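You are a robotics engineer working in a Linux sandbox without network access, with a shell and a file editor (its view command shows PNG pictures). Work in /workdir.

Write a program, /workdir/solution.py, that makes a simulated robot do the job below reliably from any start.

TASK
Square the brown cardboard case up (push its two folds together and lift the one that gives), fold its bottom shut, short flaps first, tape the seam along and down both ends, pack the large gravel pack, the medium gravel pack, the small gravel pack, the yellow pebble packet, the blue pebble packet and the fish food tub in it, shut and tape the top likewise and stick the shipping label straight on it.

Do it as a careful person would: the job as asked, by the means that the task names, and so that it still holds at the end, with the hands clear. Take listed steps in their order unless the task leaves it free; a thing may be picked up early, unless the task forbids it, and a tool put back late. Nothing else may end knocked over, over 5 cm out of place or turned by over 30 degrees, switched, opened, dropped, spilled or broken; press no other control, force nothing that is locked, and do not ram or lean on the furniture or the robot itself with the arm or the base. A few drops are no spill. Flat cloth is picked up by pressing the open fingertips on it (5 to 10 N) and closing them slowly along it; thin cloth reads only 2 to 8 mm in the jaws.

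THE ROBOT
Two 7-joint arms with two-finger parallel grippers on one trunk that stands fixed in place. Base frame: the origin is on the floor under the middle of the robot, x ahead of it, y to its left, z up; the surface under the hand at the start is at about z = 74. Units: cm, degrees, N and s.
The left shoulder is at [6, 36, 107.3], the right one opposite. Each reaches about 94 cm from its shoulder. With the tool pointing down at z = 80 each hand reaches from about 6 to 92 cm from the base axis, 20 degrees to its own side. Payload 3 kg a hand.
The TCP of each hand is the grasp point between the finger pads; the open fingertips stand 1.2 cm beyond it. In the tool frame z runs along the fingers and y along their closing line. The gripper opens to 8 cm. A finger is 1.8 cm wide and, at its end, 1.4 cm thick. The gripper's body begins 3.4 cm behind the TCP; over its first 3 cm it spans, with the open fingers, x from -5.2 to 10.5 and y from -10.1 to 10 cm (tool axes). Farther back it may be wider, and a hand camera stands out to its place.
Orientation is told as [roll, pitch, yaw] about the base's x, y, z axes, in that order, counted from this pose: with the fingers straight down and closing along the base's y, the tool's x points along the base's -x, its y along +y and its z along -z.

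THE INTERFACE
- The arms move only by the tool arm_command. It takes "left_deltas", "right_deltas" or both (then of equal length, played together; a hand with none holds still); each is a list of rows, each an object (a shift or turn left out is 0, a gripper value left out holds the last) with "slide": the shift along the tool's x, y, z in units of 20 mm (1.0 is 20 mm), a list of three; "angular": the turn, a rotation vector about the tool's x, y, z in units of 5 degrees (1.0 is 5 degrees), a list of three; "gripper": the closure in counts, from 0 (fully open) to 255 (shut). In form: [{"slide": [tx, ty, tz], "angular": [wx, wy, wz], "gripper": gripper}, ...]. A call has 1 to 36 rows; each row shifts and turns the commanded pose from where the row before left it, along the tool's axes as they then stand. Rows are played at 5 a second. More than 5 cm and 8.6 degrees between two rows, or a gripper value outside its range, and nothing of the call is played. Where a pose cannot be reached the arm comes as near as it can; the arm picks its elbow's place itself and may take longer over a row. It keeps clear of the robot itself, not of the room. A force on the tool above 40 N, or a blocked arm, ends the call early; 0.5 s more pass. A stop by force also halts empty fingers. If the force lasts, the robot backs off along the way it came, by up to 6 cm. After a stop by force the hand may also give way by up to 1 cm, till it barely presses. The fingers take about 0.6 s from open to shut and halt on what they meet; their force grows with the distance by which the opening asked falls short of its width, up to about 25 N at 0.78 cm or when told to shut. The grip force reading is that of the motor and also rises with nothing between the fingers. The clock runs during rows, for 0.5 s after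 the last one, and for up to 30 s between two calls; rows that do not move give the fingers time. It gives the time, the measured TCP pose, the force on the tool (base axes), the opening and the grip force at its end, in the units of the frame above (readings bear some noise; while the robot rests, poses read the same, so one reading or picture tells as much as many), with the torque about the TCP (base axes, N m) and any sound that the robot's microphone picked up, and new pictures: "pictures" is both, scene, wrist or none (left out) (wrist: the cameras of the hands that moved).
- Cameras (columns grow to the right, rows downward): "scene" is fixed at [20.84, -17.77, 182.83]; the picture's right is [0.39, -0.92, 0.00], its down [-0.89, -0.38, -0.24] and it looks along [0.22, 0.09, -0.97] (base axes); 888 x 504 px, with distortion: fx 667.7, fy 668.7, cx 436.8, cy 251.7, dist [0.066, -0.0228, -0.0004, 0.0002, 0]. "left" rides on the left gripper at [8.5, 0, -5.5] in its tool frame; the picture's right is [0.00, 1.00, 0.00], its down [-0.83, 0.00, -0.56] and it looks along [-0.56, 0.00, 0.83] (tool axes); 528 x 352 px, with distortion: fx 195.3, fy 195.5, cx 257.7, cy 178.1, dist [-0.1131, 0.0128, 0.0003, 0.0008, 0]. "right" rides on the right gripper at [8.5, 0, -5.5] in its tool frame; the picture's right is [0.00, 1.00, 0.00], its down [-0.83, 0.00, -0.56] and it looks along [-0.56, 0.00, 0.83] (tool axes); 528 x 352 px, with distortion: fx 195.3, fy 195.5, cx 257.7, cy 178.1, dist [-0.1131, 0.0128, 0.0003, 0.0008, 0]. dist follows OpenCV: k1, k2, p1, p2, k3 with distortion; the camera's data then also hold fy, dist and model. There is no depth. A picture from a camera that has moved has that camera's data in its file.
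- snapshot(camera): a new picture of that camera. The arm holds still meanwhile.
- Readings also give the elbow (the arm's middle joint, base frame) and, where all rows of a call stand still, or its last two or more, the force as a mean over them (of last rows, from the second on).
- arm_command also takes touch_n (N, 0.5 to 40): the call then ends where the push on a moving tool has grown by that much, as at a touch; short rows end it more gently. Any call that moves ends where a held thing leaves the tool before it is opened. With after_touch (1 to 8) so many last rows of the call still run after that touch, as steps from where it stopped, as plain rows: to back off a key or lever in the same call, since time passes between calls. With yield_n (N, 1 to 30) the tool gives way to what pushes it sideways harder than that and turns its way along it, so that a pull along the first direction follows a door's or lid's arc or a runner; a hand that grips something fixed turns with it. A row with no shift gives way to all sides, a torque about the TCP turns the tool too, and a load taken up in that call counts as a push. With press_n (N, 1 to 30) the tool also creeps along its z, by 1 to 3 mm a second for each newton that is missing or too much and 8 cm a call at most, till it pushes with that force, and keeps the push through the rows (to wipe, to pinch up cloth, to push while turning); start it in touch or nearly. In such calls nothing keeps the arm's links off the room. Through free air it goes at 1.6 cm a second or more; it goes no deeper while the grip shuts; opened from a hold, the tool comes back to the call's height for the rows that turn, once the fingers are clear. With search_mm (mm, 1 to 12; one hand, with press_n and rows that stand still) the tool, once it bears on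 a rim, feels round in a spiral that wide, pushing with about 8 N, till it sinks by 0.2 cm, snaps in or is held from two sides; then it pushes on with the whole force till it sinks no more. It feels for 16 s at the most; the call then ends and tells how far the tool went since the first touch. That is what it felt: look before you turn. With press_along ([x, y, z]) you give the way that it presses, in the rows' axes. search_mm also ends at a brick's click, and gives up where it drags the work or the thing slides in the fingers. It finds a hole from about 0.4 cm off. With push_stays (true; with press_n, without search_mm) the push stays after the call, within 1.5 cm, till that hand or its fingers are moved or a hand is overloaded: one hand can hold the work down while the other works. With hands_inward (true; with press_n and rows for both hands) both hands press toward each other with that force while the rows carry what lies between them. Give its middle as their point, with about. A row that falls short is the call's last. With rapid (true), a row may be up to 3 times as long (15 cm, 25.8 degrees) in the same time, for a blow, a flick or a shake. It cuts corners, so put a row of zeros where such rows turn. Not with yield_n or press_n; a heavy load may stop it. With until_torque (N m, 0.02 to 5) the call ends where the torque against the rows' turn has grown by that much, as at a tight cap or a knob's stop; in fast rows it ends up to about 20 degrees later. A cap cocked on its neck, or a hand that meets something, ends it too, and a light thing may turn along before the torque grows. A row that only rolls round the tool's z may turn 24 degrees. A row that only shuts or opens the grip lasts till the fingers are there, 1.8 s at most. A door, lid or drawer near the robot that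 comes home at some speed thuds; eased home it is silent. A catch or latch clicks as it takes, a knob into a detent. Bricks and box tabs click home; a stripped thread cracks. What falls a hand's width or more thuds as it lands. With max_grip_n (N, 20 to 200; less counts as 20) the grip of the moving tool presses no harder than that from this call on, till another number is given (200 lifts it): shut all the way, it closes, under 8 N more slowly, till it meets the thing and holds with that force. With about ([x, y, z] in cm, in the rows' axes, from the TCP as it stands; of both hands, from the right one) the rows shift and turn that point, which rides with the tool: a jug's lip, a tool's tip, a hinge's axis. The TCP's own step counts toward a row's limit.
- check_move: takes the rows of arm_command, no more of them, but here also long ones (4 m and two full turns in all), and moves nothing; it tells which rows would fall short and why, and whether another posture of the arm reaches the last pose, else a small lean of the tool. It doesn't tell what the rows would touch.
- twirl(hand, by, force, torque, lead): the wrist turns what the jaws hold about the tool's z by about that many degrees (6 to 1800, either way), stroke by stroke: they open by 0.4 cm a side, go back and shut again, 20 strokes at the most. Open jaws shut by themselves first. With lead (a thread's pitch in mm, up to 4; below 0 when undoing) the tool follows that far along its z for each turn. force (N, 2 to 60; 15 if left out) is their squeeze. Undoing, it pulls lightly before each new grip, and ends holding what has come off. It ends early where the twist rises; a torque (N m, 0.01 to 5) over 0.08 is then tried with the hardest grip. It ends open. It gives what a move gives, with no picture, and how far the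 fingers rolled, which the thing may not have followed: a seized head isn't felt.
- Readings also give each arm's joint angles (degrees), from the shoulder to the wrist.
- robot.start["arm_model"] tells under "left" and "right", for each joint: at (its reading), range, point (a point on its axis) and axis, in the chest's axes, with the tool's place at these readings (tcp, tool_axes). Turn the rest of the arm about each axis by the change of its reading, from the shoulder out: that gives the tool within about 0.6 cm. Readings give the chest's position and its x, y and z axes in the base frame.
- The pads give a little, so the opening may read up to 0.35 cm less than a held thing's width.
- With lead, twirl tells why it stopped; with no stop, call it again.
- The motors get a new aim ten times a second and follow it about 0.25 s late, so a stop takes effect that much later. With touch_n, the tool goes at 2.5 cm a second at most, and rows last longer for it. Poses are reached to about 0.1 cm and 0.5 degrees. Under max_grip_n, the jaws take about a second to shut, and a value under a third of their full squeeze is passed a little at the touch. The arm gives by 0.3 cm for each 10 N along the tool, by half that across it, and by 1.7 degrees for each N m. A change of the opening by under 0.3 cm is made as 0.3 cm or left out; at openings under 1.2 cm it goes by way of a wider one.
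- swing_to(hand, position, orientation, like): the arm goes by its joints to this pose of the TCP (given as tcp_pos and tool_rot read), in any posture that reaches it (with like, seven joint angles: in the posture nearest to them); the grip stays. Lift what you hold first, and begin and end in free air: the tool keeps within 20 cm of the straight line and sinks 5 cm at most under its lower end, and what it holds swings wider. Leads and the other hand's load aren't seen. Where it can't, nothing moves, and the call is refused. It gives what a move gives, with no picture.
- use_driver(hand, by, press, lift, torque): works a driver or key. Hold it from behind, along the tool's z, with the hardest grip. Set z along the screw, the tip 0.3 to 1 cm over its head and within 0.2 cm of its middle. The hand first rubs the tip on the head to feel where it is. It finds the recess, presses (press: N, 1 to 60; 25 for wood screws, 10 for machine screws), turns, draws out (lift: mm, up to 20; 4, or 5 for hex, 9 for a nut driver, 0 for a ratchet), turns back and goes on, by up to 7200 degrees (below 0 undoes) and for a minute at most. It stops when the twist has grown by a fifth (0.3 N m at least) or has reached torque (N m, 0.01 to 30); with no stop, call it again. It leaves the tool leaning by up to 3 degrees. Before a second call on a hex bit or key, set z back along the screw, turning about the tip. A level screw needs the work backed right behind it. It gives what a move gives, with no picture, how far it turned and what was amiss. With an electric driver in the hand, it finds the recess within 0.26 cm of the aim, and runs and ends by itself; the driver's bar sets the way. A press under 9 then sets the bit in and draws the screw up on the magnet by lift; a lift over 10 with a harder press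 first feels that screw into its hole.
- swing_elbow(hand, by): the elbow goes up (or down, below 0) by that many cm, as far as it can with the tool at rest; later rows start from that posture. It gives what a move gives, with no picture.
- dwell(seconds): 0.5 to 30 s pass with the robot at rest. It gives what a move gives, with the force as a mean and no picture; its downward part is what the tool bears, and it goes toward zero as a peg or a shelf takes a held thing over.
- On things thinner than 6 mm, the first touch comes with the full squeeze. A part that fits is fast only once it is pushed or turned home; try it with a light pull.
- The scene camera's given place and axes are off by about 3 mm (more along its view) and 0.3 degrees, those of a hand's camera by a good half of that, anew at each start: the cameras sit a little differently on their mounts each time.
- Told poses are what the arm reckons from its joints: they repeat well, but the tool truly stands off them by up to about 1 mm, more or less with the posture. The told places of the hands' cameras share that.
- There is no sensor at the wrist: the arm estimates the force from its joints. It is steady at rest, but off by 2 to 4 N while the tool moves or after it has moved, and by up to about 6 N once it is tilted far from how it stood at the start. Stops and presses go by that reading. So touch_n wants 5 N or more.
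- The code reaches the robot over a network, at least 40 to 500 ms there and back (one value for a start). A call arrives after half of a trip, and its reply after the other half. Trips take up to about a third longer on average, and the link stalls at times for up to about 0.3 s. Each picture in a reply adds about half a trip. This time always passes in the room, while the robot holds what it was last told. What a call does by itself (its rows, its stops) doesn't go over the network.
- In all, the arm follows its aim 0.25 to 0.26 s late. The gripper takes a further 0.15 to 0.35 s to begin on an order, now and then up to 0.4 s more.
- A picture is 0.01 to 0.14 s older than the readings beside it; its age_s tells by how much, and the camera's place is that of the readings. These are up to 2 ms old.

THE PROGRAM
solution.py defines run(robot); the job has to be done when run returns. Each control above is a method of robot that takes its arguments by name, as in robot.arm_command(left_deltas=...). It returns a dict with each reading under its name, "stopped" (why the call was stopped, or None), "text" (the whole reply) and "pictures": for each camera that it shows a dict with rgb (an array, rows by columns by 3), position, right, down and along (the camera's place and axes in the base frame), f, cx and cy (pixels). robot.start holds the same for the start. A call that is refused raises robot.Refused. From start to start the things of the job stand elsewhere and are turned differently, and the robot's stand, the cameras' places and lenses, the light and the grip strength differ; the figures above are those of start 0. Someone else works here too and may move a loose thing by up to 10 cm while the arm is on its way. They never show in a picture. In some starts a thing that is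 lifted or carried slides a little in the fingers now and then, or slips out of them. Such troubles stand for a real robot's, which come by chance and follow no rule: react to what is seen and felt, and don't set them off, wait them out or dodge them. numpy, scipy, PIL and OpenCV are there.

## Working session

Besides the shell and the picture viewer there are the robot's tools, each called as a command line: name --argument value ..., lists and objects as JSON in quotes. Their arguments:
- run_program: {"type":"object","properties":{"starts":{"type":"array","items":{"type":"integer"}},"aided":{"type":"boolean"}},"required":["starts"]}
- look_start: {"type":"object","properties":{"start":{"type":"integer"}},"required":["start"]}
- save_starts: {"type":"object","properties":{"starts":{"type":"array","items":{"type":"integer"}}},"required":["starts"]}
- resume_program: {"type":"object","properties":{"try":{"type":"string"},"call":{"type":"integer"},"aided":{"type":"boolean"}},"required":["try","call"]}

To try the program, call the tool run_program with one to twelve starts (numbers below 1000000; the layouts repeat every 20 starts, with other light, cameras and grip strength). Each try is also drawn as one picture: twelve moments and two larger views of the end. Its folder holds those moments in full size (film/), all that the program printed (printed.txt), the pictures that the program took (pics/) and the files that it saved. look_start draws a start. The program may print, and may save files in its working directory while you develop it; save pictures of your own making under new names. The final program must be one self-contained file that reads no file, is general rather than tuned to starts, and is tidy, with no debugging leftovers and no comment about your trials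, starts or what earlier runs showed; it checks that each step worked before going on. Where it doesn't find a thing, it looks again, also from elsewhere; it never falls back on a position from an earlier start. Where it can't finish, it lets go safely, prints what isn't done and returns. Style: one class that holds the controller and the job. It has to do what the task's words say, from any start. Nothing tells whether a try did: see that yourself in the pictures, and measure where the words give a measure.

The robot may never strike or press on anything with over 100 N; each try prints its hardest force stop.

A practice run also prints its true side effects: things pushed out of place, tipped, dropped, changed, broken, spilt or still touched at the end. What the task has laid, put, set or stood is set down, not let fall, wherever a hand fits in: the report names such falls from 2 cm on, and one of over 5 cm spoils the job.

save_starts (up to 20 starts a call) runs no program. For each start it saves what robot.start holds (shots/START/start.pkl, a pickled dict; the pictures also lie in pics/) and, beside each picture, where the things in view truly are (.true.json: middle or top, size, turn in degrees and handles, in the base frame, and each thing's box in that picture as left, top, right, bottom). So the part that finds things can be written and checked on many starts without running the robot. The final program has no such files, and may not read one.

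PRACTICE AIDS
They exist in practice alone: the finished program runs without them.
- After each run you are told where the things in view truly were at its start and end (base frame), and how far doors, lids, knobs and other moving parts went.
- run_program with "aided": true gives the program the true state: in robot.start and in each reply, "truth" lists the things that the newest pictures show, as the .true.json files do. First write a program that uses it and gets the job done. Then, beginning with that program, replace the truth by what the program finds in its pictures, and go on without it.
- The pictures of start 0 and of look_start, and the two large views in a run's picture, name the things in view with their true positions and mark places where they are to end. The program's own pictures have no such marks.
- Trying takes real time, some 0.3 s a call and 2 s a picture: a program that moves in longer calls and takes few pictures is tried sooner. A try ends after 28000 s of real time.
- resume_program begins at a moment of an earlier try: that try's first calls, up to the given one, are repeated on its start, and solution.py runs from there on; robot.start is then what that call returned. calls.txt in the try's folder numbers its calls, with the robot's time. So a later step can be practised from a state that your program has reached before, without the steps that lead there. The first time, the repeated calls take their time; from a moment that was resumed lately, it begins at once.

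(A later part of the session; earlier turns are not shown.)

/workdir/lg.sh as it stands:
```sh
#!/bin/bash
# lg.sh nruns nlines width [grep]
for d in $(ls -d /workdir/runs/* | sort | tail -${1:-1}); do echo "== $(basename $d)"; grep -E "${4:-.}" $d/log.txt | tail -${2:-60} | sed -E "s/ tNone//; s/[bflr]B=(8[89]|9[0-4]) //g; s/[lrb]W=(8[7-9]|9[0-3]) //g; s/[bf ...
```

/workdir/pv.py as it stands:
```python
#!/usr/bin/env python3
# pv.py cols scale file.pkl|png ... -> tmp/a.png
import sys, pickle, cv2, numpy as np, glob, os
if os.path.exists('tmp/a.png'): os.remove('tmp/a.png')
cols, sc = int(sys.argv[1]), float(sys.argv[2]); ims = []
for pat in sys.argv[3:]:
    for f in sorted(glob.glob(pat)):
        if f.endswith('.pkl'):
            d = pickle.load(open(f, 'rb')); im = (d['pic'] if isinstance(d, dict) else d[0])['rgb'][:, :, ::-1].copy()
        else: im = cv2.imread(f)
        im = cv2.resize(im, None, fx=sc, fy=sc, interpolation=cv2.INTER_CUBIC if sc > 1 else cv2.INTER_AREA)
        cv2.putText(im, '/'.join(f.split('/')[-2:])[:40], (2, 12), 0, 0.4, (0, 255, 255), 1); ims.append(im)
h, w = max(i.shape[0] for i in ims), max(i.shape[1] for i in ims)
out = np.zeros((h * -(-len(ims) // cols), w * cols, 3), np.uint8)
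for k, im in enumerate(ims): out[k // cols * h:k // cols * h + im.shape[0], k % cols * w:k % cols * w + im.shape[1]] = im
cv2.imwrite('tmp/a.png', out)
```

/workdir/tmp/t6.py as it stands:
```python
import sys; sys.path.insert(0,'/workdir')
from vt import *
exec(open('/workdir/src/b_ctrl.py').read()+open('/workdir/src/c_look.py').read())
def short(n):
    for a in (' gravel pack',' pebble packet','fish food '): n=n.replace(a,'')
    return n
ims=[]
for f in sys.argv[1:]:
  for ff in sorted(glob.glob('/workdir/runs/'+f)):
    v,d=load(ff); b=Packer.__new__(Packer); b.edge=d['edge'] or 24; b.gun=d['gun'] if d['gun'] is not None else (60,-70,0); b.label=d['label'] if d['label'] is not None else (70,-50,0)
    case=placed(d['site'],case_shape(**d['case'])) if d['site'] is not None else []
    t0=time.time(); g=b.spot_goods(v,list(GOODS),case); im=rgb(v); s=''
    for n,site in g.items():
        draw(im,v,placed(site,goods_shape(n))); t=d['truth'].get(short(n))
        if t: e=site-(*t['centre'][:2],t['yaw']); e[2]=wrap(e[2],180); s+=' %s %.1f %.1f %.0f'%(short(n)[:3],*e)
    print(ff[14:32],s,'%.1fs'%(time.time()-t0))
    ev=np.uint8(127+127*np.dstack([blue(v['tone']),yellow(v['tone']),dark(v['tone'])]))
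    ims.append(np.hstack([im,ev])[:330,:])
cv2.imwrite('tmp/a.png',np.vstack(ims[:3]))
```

```bash
cd /workdir; ./lg.sh 4 100 220
```

```text
== 077_start1
survey edge 24.2 (25.9) flat (0.1 -0.1 0.1) gun (nan nan nan) label (-0.4 -0.2 -1.1) (0.0 -0.3 -0.6) (0.4 0.0 -84.1) (0.0 -0.5 -0.8) (0.0 -0.4 -4.9) (-0.0 -0.2 -3.0) (-0.1 -0.3 -5.4) bench (46.0 -25.5 0.0)
c14 flat case(45.7 -1.8 -5.1) err(0.1 -0.0 -0.1) q0.58 
c50 case(43.8 -25.9 -0.2) err(0.1 -0.2 -0.5) q0.55 lW=91
c69 case(46.3 -25.3 -0.1) err(0.3 -0.1 -1.1) q0.51 lW=86
c97 case(46.6 -25.3 -2.1) err(0.1 -0.3 -1.1) q0.54 bB=53 fB=52 rB=92
c105 tape gun(45.5 -66.7 12.3) err(nan nan nan) q0.55 
take_gun:843 L(46.9 -17.8 93.9) F(1 -2 5) R(42.8 -69.1 89.2) F(0 1 0) bB=85 fB=86 c113 TROUBLE stopped in row 5 (right hand): the held thing left the tool
    q (4 37 50 109 -25 33 -27) (-21 7 -21 142 50 26 -98) []
Trying again, as stopped in row 5 (right hand): the held thing left the tool.
Trying again, as the tape gun was not seen as it should be.
Trying again, as the tape gun was not seen as it should be.
Trying again, as the tape gun was not seen as it should be.
Trying again, as the tape gun was not seen as it should be.
Trying again, as the tape gun was not seen as it should be.
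ABORT the tape gun was not seen as it should be ['do_bottom:1127', 'seal:973', 'use_gun:958', 'retry:489', 'recover:954', 'find_gun:600']
  truth abort t=447 rB=92
== 077_start15
survey edge 23.8 (23.8) flat (-0.1 -0.1 0.0) gun (nan nan nan) label (-0.3 -0.0 -2.1) (0.3 -0.1 49.5) (-0.1 0.1 6.8) (0.0 0.2 5.2) (-0.2 0.1 1.4) (-0.1 0.0 0.0) (-0.1 0.2 2.2) bench (46.0 -31.0 0.0)
c14 flat case(39.2 -12.4 -1.9) err(-0.2 0.0 0.1) q0.67 
c49 case(43.3 -34.2 -0.4) err(-0.0 -0.0 -0.4) q0.66 lW=90
c68 case(46.0 -30.6 0.2) err(-0.0 0.0 -0.7) q0.52 lW=84
c96 case(45.9 -30.8 -0.4) err(-0.1 -0.0 0.3) q0.63 bB=53 fB=51 rB=90
c104 tape gun(44.3 -71.9 9.9) err(nan nan nan) q0.59 
c161 case(45.8 -30.8 -0.0) err(-0.0 -0.1 0.2) q0.64 rB=90
Tape: 0.0 cm of the seam are bare, and it runs 6.8 and 6.5 cm down the ends.
c180 case(46.0 -31.3 0.3) err(-0.1 -0.1 0.0) q0.63 rB=90
c199 case(45.9 -31.4 0.2) err(-0.0 -0.1 -0.0) q0.63 lW=88
c226 case(46.1 -31.6 0.8) err(0.0 -0.2 0.1) q0.46 bT=-56 fT=-58 lT=-56 rT=-57
large err(0.1 0.5 0.4) in(-1.6 -7.8 2.6) t0
Trying again, as the medium gravel pack was not found.
Trying again, as the medium gravel pack was not found.
find_good:1003 L(39.9 -29.8 107.8) F(1 3 -2) R(34.0 -48.1 116.1) F(-2 -2 0) bT=-56 fT=-58 lT=-56 rT=-57 c300 TROUBLE the left hand fell short of its aim
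    q (28 48 61 71 -56 82 -93) (-23 -47 0 146 0 81 -23) []
Trying again, as the left hand fell short of its aim.
back_out:480 L(39.9 -29.9 107.9) F(1 3 -3) R(34.0 -48.1 116.0) F(-1 -2 1) bT=-56 fT=-58 lT=-56 rT=-57 c302 TROUBLE the left hand fell short of its aim
    q (29 48 61 71 -56 82 -93) (-23 -47 -1 146 0 81 -23) []
Trying again, as the left hand fell short of its aim.
back_out:480 L(39.9 -29.9 107.9) F(1 3 -2) R(34.0 -48.1 116.0) F(-1 -2 1) bT=-56 fT=-58 lT=-56 rT=-57 c304 TROUBLE the left hand fell short of its aim
    q (29 48 61 71 -56 82 -93) (-23 -47 -1 146 0 81 -23) []
ABORT the left hand fell short of its aim ['do_pack:1137', 'pack:1041', 'retry:489', '<lambda>:1041', 'back_out:480', 'shift:447', 'go:439']
  truth abort t=632 bT=-56 fT=-58 lT=-56 rT=-57
== 077_start5
survey edge 38.8 (38.8) flat (-0.0 -0.6 -0.2) gun (nan nan nan) label (-1.0 -0.5 0.7) (0.6 -0.3 78.2) (0.1 -0.4 -0.8) (-0.3 -0.2 -2.4) (0.1 -0.4 4.1) (0.0 -0.3 1.0) (0.0 -0.4 0.5) bench (52.8 -24.7 0.0)
c14 flat case(51.0 -4.2 11.4) err(0.1 -0.3 -0.6) q0.68 
c50 case(55.1 -26.1 -0.2) err(-0.1 -0.2 -0.4) q0.64 lW=90
c69 case(52.8 -24.7 0.7) err(0.0 -0.2 -0.2) q0.55 lW=85
c97 case(52.7 -24.8 0.6) err(-0.1 -0.2 0.9) q0.58 bB=53 fB=52 rB=91
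c105 tape gun(64.0 -64.1 -1.6) err(nan nan nan) q0.59 
c162 case(52.7 -25.0 0.9) err(0.0 -0.2 0.7) q0.57 bB=86 rB=91
Tape: 0.0 cm of the seam are bare, and it runs 6.5 and 6.5 cm down the ends.
c181 case(52.8 -25.0 0.1) err(-0.0 -0.2 -0.4) q0.58 rB=90
c200 case(52.8 -25.2 0.2) err(0.2 -0.2 -0.1) q0.45 lW=88
c253 case(53.4 -25.5 1.4) err(nan nan nan) q0.41 
large err(-0.2 -0.2 0.4) in(-0.4 -8.0 3.0) t3
medium err(-0.1 -0.5 -0.4) in(0.6 7.0 2.7) t3
small err(-0.1 -0.4 -0.4) in(1.1 0.1 2.1) t4
Trying again, as the yellow pebble packet is not in the fingers.
yellow err(-0.0 -0.2 -1.3) in(-0.6 -2.6 3.2) t123
blue err(-0.2 -0.2 0.1) in(-0.3 6.4 5.7) t4
tub err(-0.3 -0.1 -52.1) in(6.1 2.3 4.8) t103
c372 case(54.8 -26.4 -1.2) err(nan nan nan) q0.39 lT=-60 rT=-62
  truth packed t=778 lT=-60 rT=-62
Traceback (most recent call last):
  File "solution.py", line 1250, in run
    try: main(b)
         ~~~~^^^
  File "solution.py", line 1285, in main
    b.do_square(); b.do_bottom(); b.do_pack(); b.truth('packed'); b.do_top(); b.do_label(); t = b.seenT.get('label')
                                                                  ~~~~~~~~^^
  File "solution.py", line 1141, in do_top
    self.seal(HEIGHT, lambda: self.shut_top(self.site, HEIGHT), top=(90, 90))
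    ~~~~~~~~~^^^^^^^^^^^^^^^^^^^^^^^^^^^^^^^^^^^^^^^^^^^^^^^^^^^^^^^^^^^^^^^^
TypeError: Packer.seal() got multiple values for argument 'top'
== 077_start8
survey edge 43.8 (43.8) flat (0.1 -0.2 -0.0) gun (nan nan nan) label (0.3 -0.2 3.4) (0.7 0.1 -84.5) (-0.1 0.1 -5.4) (-0.1 0.1 -9.4) (-0.4 -0.2 3.0) (-0.3 -0.1 1.4) (0.0 -0.0 1.6) bench (52.8 -21.0 0.0)
c14 flat case(64.1 2.1 0.1) err(0.1 0.1 0.1) q0.53 
c51 case(55.0 -25.8 0.1) err(0.0 -0.1 0.1) q0.49 lW=91
c70 case(53.0 -21.1 -0.4) err(0.1 -0.1 -0.9) q0.59 lW=88
c98 case(53.2 -21.0 -2.0) err(0.0 -0.1 -1.3) q0.54 bB=53 fB=53 rB=92
c106 tape gun(64.6 -56.9 9.6) err(nan nan nan) q0.54 
c182 case(53.1 -21.2 -1.6) err(0.1 -0.3 -1.2) q0.55 rB=92
Tape: 13.5 cm of the seam are bare, and it runs 1.0 and 6.0 cm down the ends.
c192 tape gun(64.9 -56.9 9.2) err(nan nan nan) q0.54 
c253 case(53.1 -21.1 -1.4) err(0.1 -0.3 -1.1) q0.57 rB=92
Tape: 0.0 cm of the seam are bare, and it runs 7.0 and 6.2 cm down the ends.
c272 case(52.9 -21.4 0.2) err(0.0 -0.3 0.4) q0.46 rB=91
c291 case(52.8 -21.4 -0.9) err(-0.0 -0.2 -1.1) q0.53 lW=88
c326 case(52.9 -21.5 -0.0) err(0.1 -0.2 0.2) q0.43 bT=-58 fT=-58 lT=-57 rT=-57
large err(0.2 0.1 -1.4) in(-1.0 -8.0 2.6) t0
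find_good:1003 L(59.8 -25.1 107.8) F(-2 -1 1) R(34.0 -48.0 116.0) F(-1 -2 -1) bT=-58 fT=-58 lT=-57 rT=-57 c360 TROUBLE the left hand fell short of its aim
    q (46 62 21 25 -31 86 -125) (-23 -47 0 147 0 80 -23) []
Trying again, as the left hand fell short of its aim.
back_out:480 L(59.6 -24.9 108.6) F(-2 -1 0) R(34.0 -48.0 116.0) F(-2 -1 0) bT=-58 fT=-58 lT=-57 rT=-57 c362 TROUBLE the left hand fell short of its aim
    q (46 61 21 25 -30 87 -125) (-23 -47 0 147 0 80 -23) []
Trying again, as the left hand fell short of its aim.
back_out:480 L(59.5 -24.8 109.5) F(-1 -2 0) R(34.0 -48.0 116.0) F(-2 -1 0) bT=-58 fT=-58 lT=-57 rT=-57 c364 TROUBLE the left hand fell short of its aim
    q (46 60 20 26 -30 87 -125) (-23 -47 0 147 0 80 -23) []
Trying again, as the left hand fell short of its aim.
back_out:480 L(59.3 -24.6 110.2) F(-2 -2 1) R(34.0 -48.0 116.0) F(0 -1 0) bT=-58 fT=-58 lT=-57 rT=-57 c366 TROUBLE the left hand fell short of its aim
    q (46 59 20 26 -30 87 -125) (-23 -47 0 147 0 80 -23) []
Trying again, as the left hand fell short of its aim.
back_out:480 L(59.4 -24.4 110.5) F(-1 -1 2) R(34.0 -48.0 116.0) F(0 -1 0) bT=-58 fT=-58 lT=-57 rT=-57 c368 TROUBLE the left hand fell short of its aim
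    q (49 56 9 30 -19 85 -127) (-23 -47 0 147 0 80 -23) []
ABORT the left hand fell short of its aim ['do_pack:1137', 'pack:1041', 'retry:489', '<lambda>:1041', 'back_out:480', 'shift:447', 'go:439']
  truth abort t=818 bT=-58 fT=-58 lT=-57 rT=-57
```

```bash
cd /workdir
ls runs/077_start8 | grep ^v | tr '\n' ' '; ./pv.py 3 0.8 'runs/077_start1/v11*' 'runs/077_start1/v1[23]*' 'runs/077_start8/v1[2-7]*'
```

```text
v01_survey_left.pkl v02_survey_right.pkl v03_find_flat_left.pkl v04_find_flat_right.pkl v05_find_case_left.pkl v06_find_case_right.pkl v07_find_case_left.pkl v08_find_case_right.pkl v09_find_case_left.pkl v10_find_case_right.pkl v11_find_gun_right.pkl v12_check_gun_right.pkl v13_check_gun_right.pkl v14_return_gun_right.pkl v15_find_case_left.pkl v16_find_case_right.pkl v17_find_gun_right.pkl v18_check_gun_right.pkl v19_check_gun_right.pkl v20_return_gun_right.pkl v21_find_case_left.pkl v22_find_case_right.pkl v23_find_case_left.pkl v24_find_case_right.pkl v25_find_case_left.pkl v26_find_case_right.pkl v27_find_case_left.pkl v28_find_case_right.pkl v29_find_case_left.pkl v30_find_case_right.pkl v31_find_goods_left.pkl v32_find_goods_left.pkl v33_find_goods_left.pkl v34_find_goods_left.pkl v35_find_goods_left.pkl v36_find_goods_left.pkl v37_find_goods_left.pkl 
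```

View /workdir/tmp/a.png

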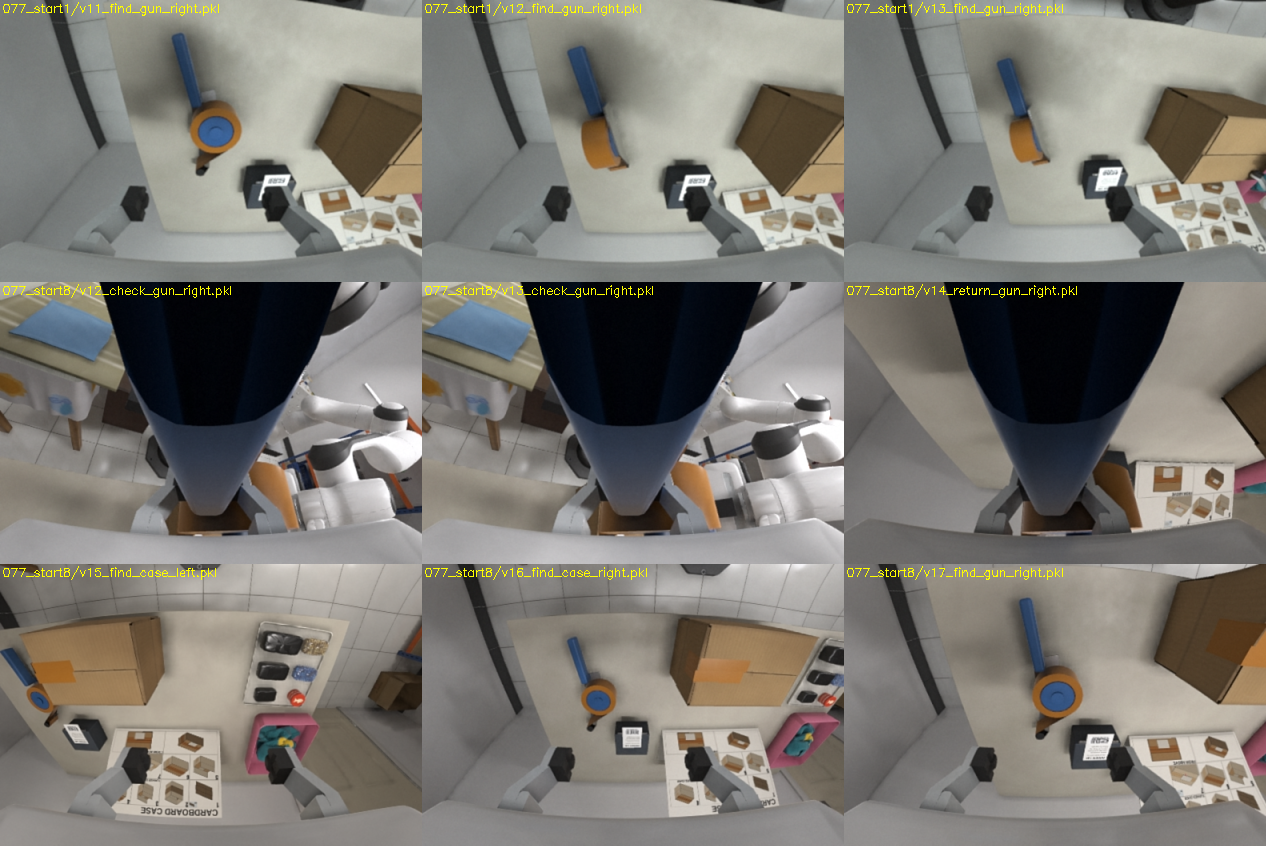

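```bash
cd /workdir && python3 tmp/t6.py '077_start8/v3[2-4]*' '077_start8/v31*' '077_start15/v2[3-9]*goods*' '077_start5/v*goods*' '077_*/v01*'
```

```text
077_start8/v32_fin  yel 0.2 0.3 0 sma 0.2 0.0 2 lar 8.7 52.5 -73 tub 0.1 0.0 -72 blu 0.1 0.2 -0 0.2s
077_start8/v33_fin  yel 0.2 0.0 7 med 0.2 0.0 3 sma -3.1 -39.3 36 tub 0.3 -0.3 17 blu 0.3 0.0 7 0.2s
077_start8/v34_fin  yel 0.2 0.1 1 sma 0.2 0.0 1 lar 8.5 52.5 -76 tub 0.1 -0.0 -28 blu 0.3 0.2 1 0.2s
077_start8/v31_fin  yel 0.2 0.1 0 sma 0.2 -0.0 1 med 0.2 -0.1 1 lar 0.2 0.1 -1 tub 0.1 -0.0 89 blu 0.2 0.1 -2 0.2s
077_start15/v23_fi  yel 0.1 0.0 1 med 0.1 0.1 0 sma 0.1 0.2 0 lar 0.1 0.5 0 tub -0.1 0.1 89 blu 0.1 0.2 -1 0.3s
077_start15/v24_fi  yel -0.0 -0.0 2 lar -2.4 41.0 -67 sma 0.1 0.1 2 tub -0.0 0.1 -19 blu -0.0 0.2 5 0.3s
077_start15/v25_fi  yel 0.2 0.2 -3 med 0.1 -0.0 -1 sma 0.1 0.0 0 tub 0.1 0.2 3 blu -0.0 0.1 3 0.3s
077_start15/v26_fi  yel 0.1 0.0 2 med 3.5 -16.0 -87 sma 0.1 0.1 0 lar -2.4 41.0 -66 tub -0.0 0.1 -31 blu 0.0 0.2 -5 0.3s
077_start15/v27_fi  yel 0.0 0.1 9 sma 0.1 -0.0 -0 tub 0.0 -0.2 25 blu 0.0 -0.1 7 0.2s
077_start15/v28_fi  yel 0.1 -0.7 6 sma -8.0 10.5 -3 med 0.1 -0.0 1 tub -0.0 -0.0 -0 blu 0.1 0.0 3 0.4s
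077_start15/v29_fi  yel 0.1 -0.0 -0 med 3.9 -15.8 -83 sma 0.1 0.0 1 lar -2.5 40.9 -66 tub -0.0 0.1 -69 blu -0.0 0.2 -1 0.3s
077_start5/v31_fin  yel -0.2 -0.1 -1 lar -0.2 -0.2 0 sma 0.0 -0.3 1 med -0.0 -0.3 1 tub -0.1 -0.2 90 blu -0.1 -0.1 -1 0.4s
077_start5/v32_fin  yel -0.3 -0.1 4 med -0.1 -0.5 -0 sma -0.0 -0.3 0 tub -0.2 -0.3 -24 blu -0.2 -0.1 -1 0.2s
077_start5/v33_fin  yel -0.0 -0.2 1 sma -0.1 -0.4 -0 tub -0.1 -0.3 26 blu -0.2 -0.1 3 0.2s
077_start5/v34_fin  yel -0.1 -0.3 -2 tub 0.1 -0.3 52 blu -0.0 -0.3 6 0.1s
077_start5/v35_fin  yel -0.0 -0.1 1 tub -0.1 -0.2 71 blu -0.1 -0.2 3 0.1s
077_start5/v36_fin  yel -0.0 -0.2 -1 sma 12.9 7.8 -82 tub -0.1 -0.2 72 blu -0.2 -0.2 -1 0.1s
077_start5/v37_fin  tub -0.1 -0.2 -86 blu -0.2 -0.2 0 0.0s
077_start5/v38_fin  tub -0.3 -0.1 -52 0.1s
077_start1/v01_sur  yel 0.0 -0.5 -1 med -0.0 -0.2 -3 sma 0.0 -0.4 -5 lar -0.1 -0.3 -5 tub 0.4 0.0 -84 blu 0.0 -0.3 -1 0.3s
077_start15/v01_su  yel 0.0 0.2 5 sma -0.2 0.1 1 med -0.1 0.0 0 lar -0.1 0.2 2 tub 0.3 -0.1 50 blu -0.1 0.1 7 0.3s
077_start5/v01_sur  yel -0.3 -0.2 -2 sma 0.1 -0.4 4 med 0.0 -0.3 1 lar 0.0 -0.4 1 blu 0.1 -0.4 -1 0.4s
077_start8/v01_sur  yel -0.1 0.1 -5 med -0.3 -0.1 1 lar 0.0 -0.0 2 blu -0.1 0.1 -9 0.3s
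```

View /workdir/tmp/a.png

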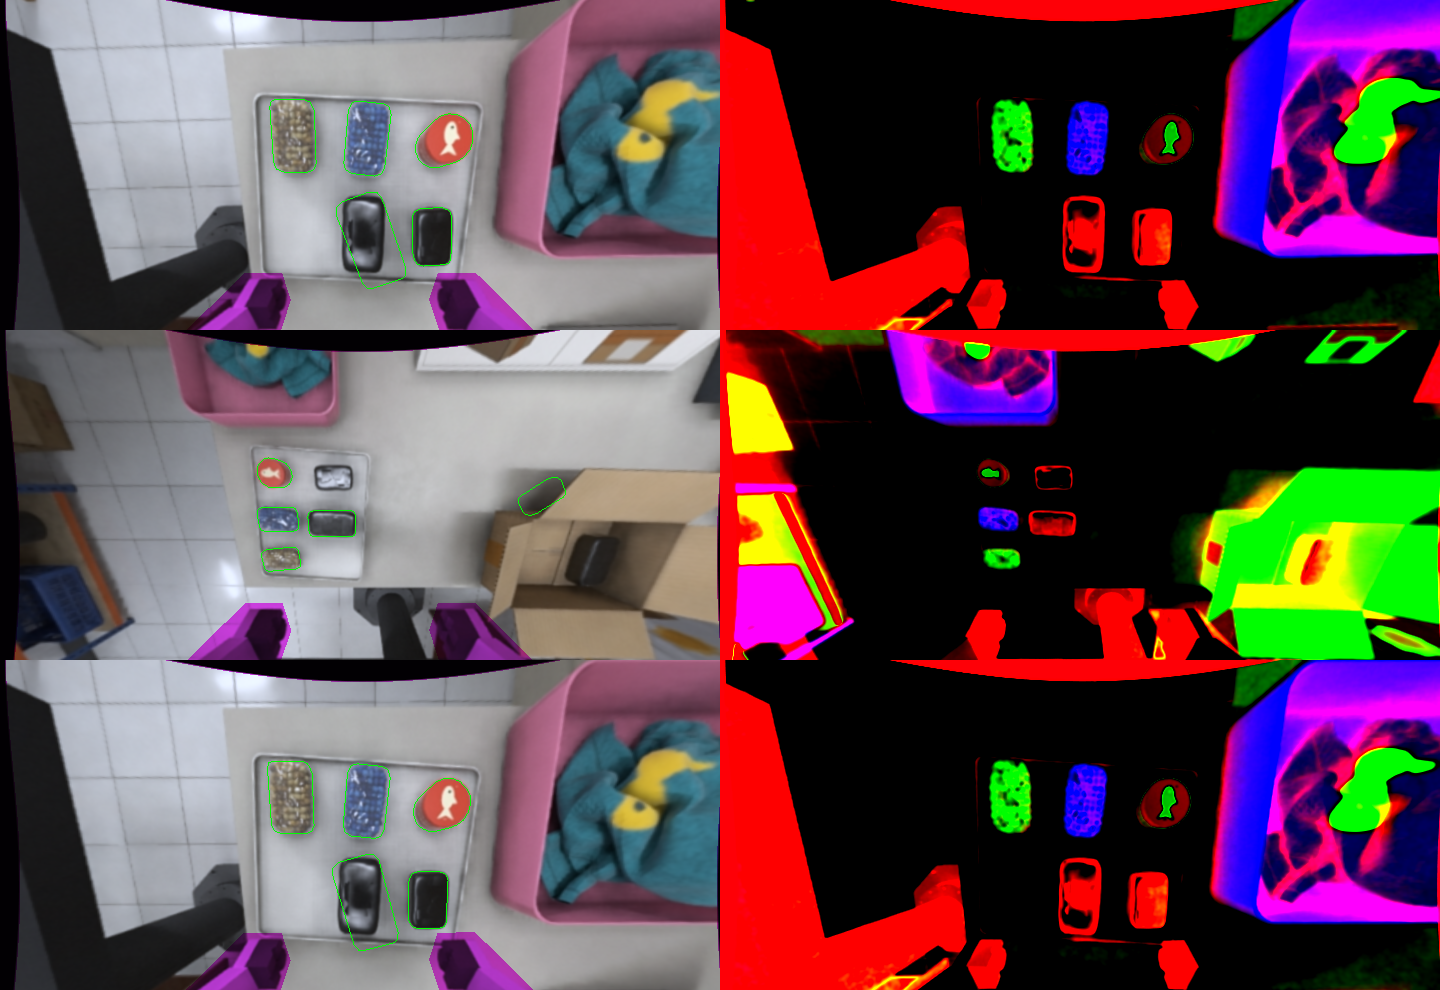

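```bash
cd /workdir; wc -l src/*.py; cat mk.sh
```

```text
   94 src/a_head.py
  258 src/ab_see.py
  142 src/b_ctrl.py
  112 src/c_look.py
  106 src/d_square.py
  133 src/dev.py
  112 src/f_flaps.py
  157 src/g_tape.py
   61 src/h_pack.py
   40 src/i_label.py
   68 src/j_job.py
   32 src/x1.py
   20 src/x10.py
   10 src/x11.py
    5 src/x12.py
   24 src/x13.py
   16 src/x2.py
   14 src/x3.py
    3 src/x4.py
   27 src/x5.py
   10 src/x6.py
   12 src/x7.py
    4 src/x8.py
   11 src/x9.py
    3 src/xall.py
 1474 total
#!/bin/bash
# mk.sh x1.py : dev build
cd /workdir/src; cat a_head.py ab_see.py [b-k]_*.py dev.py "$@" > /workdir/solution.py; python3 -c "import ast;ast.parse(open('/workdir/solution.py').read())"
```

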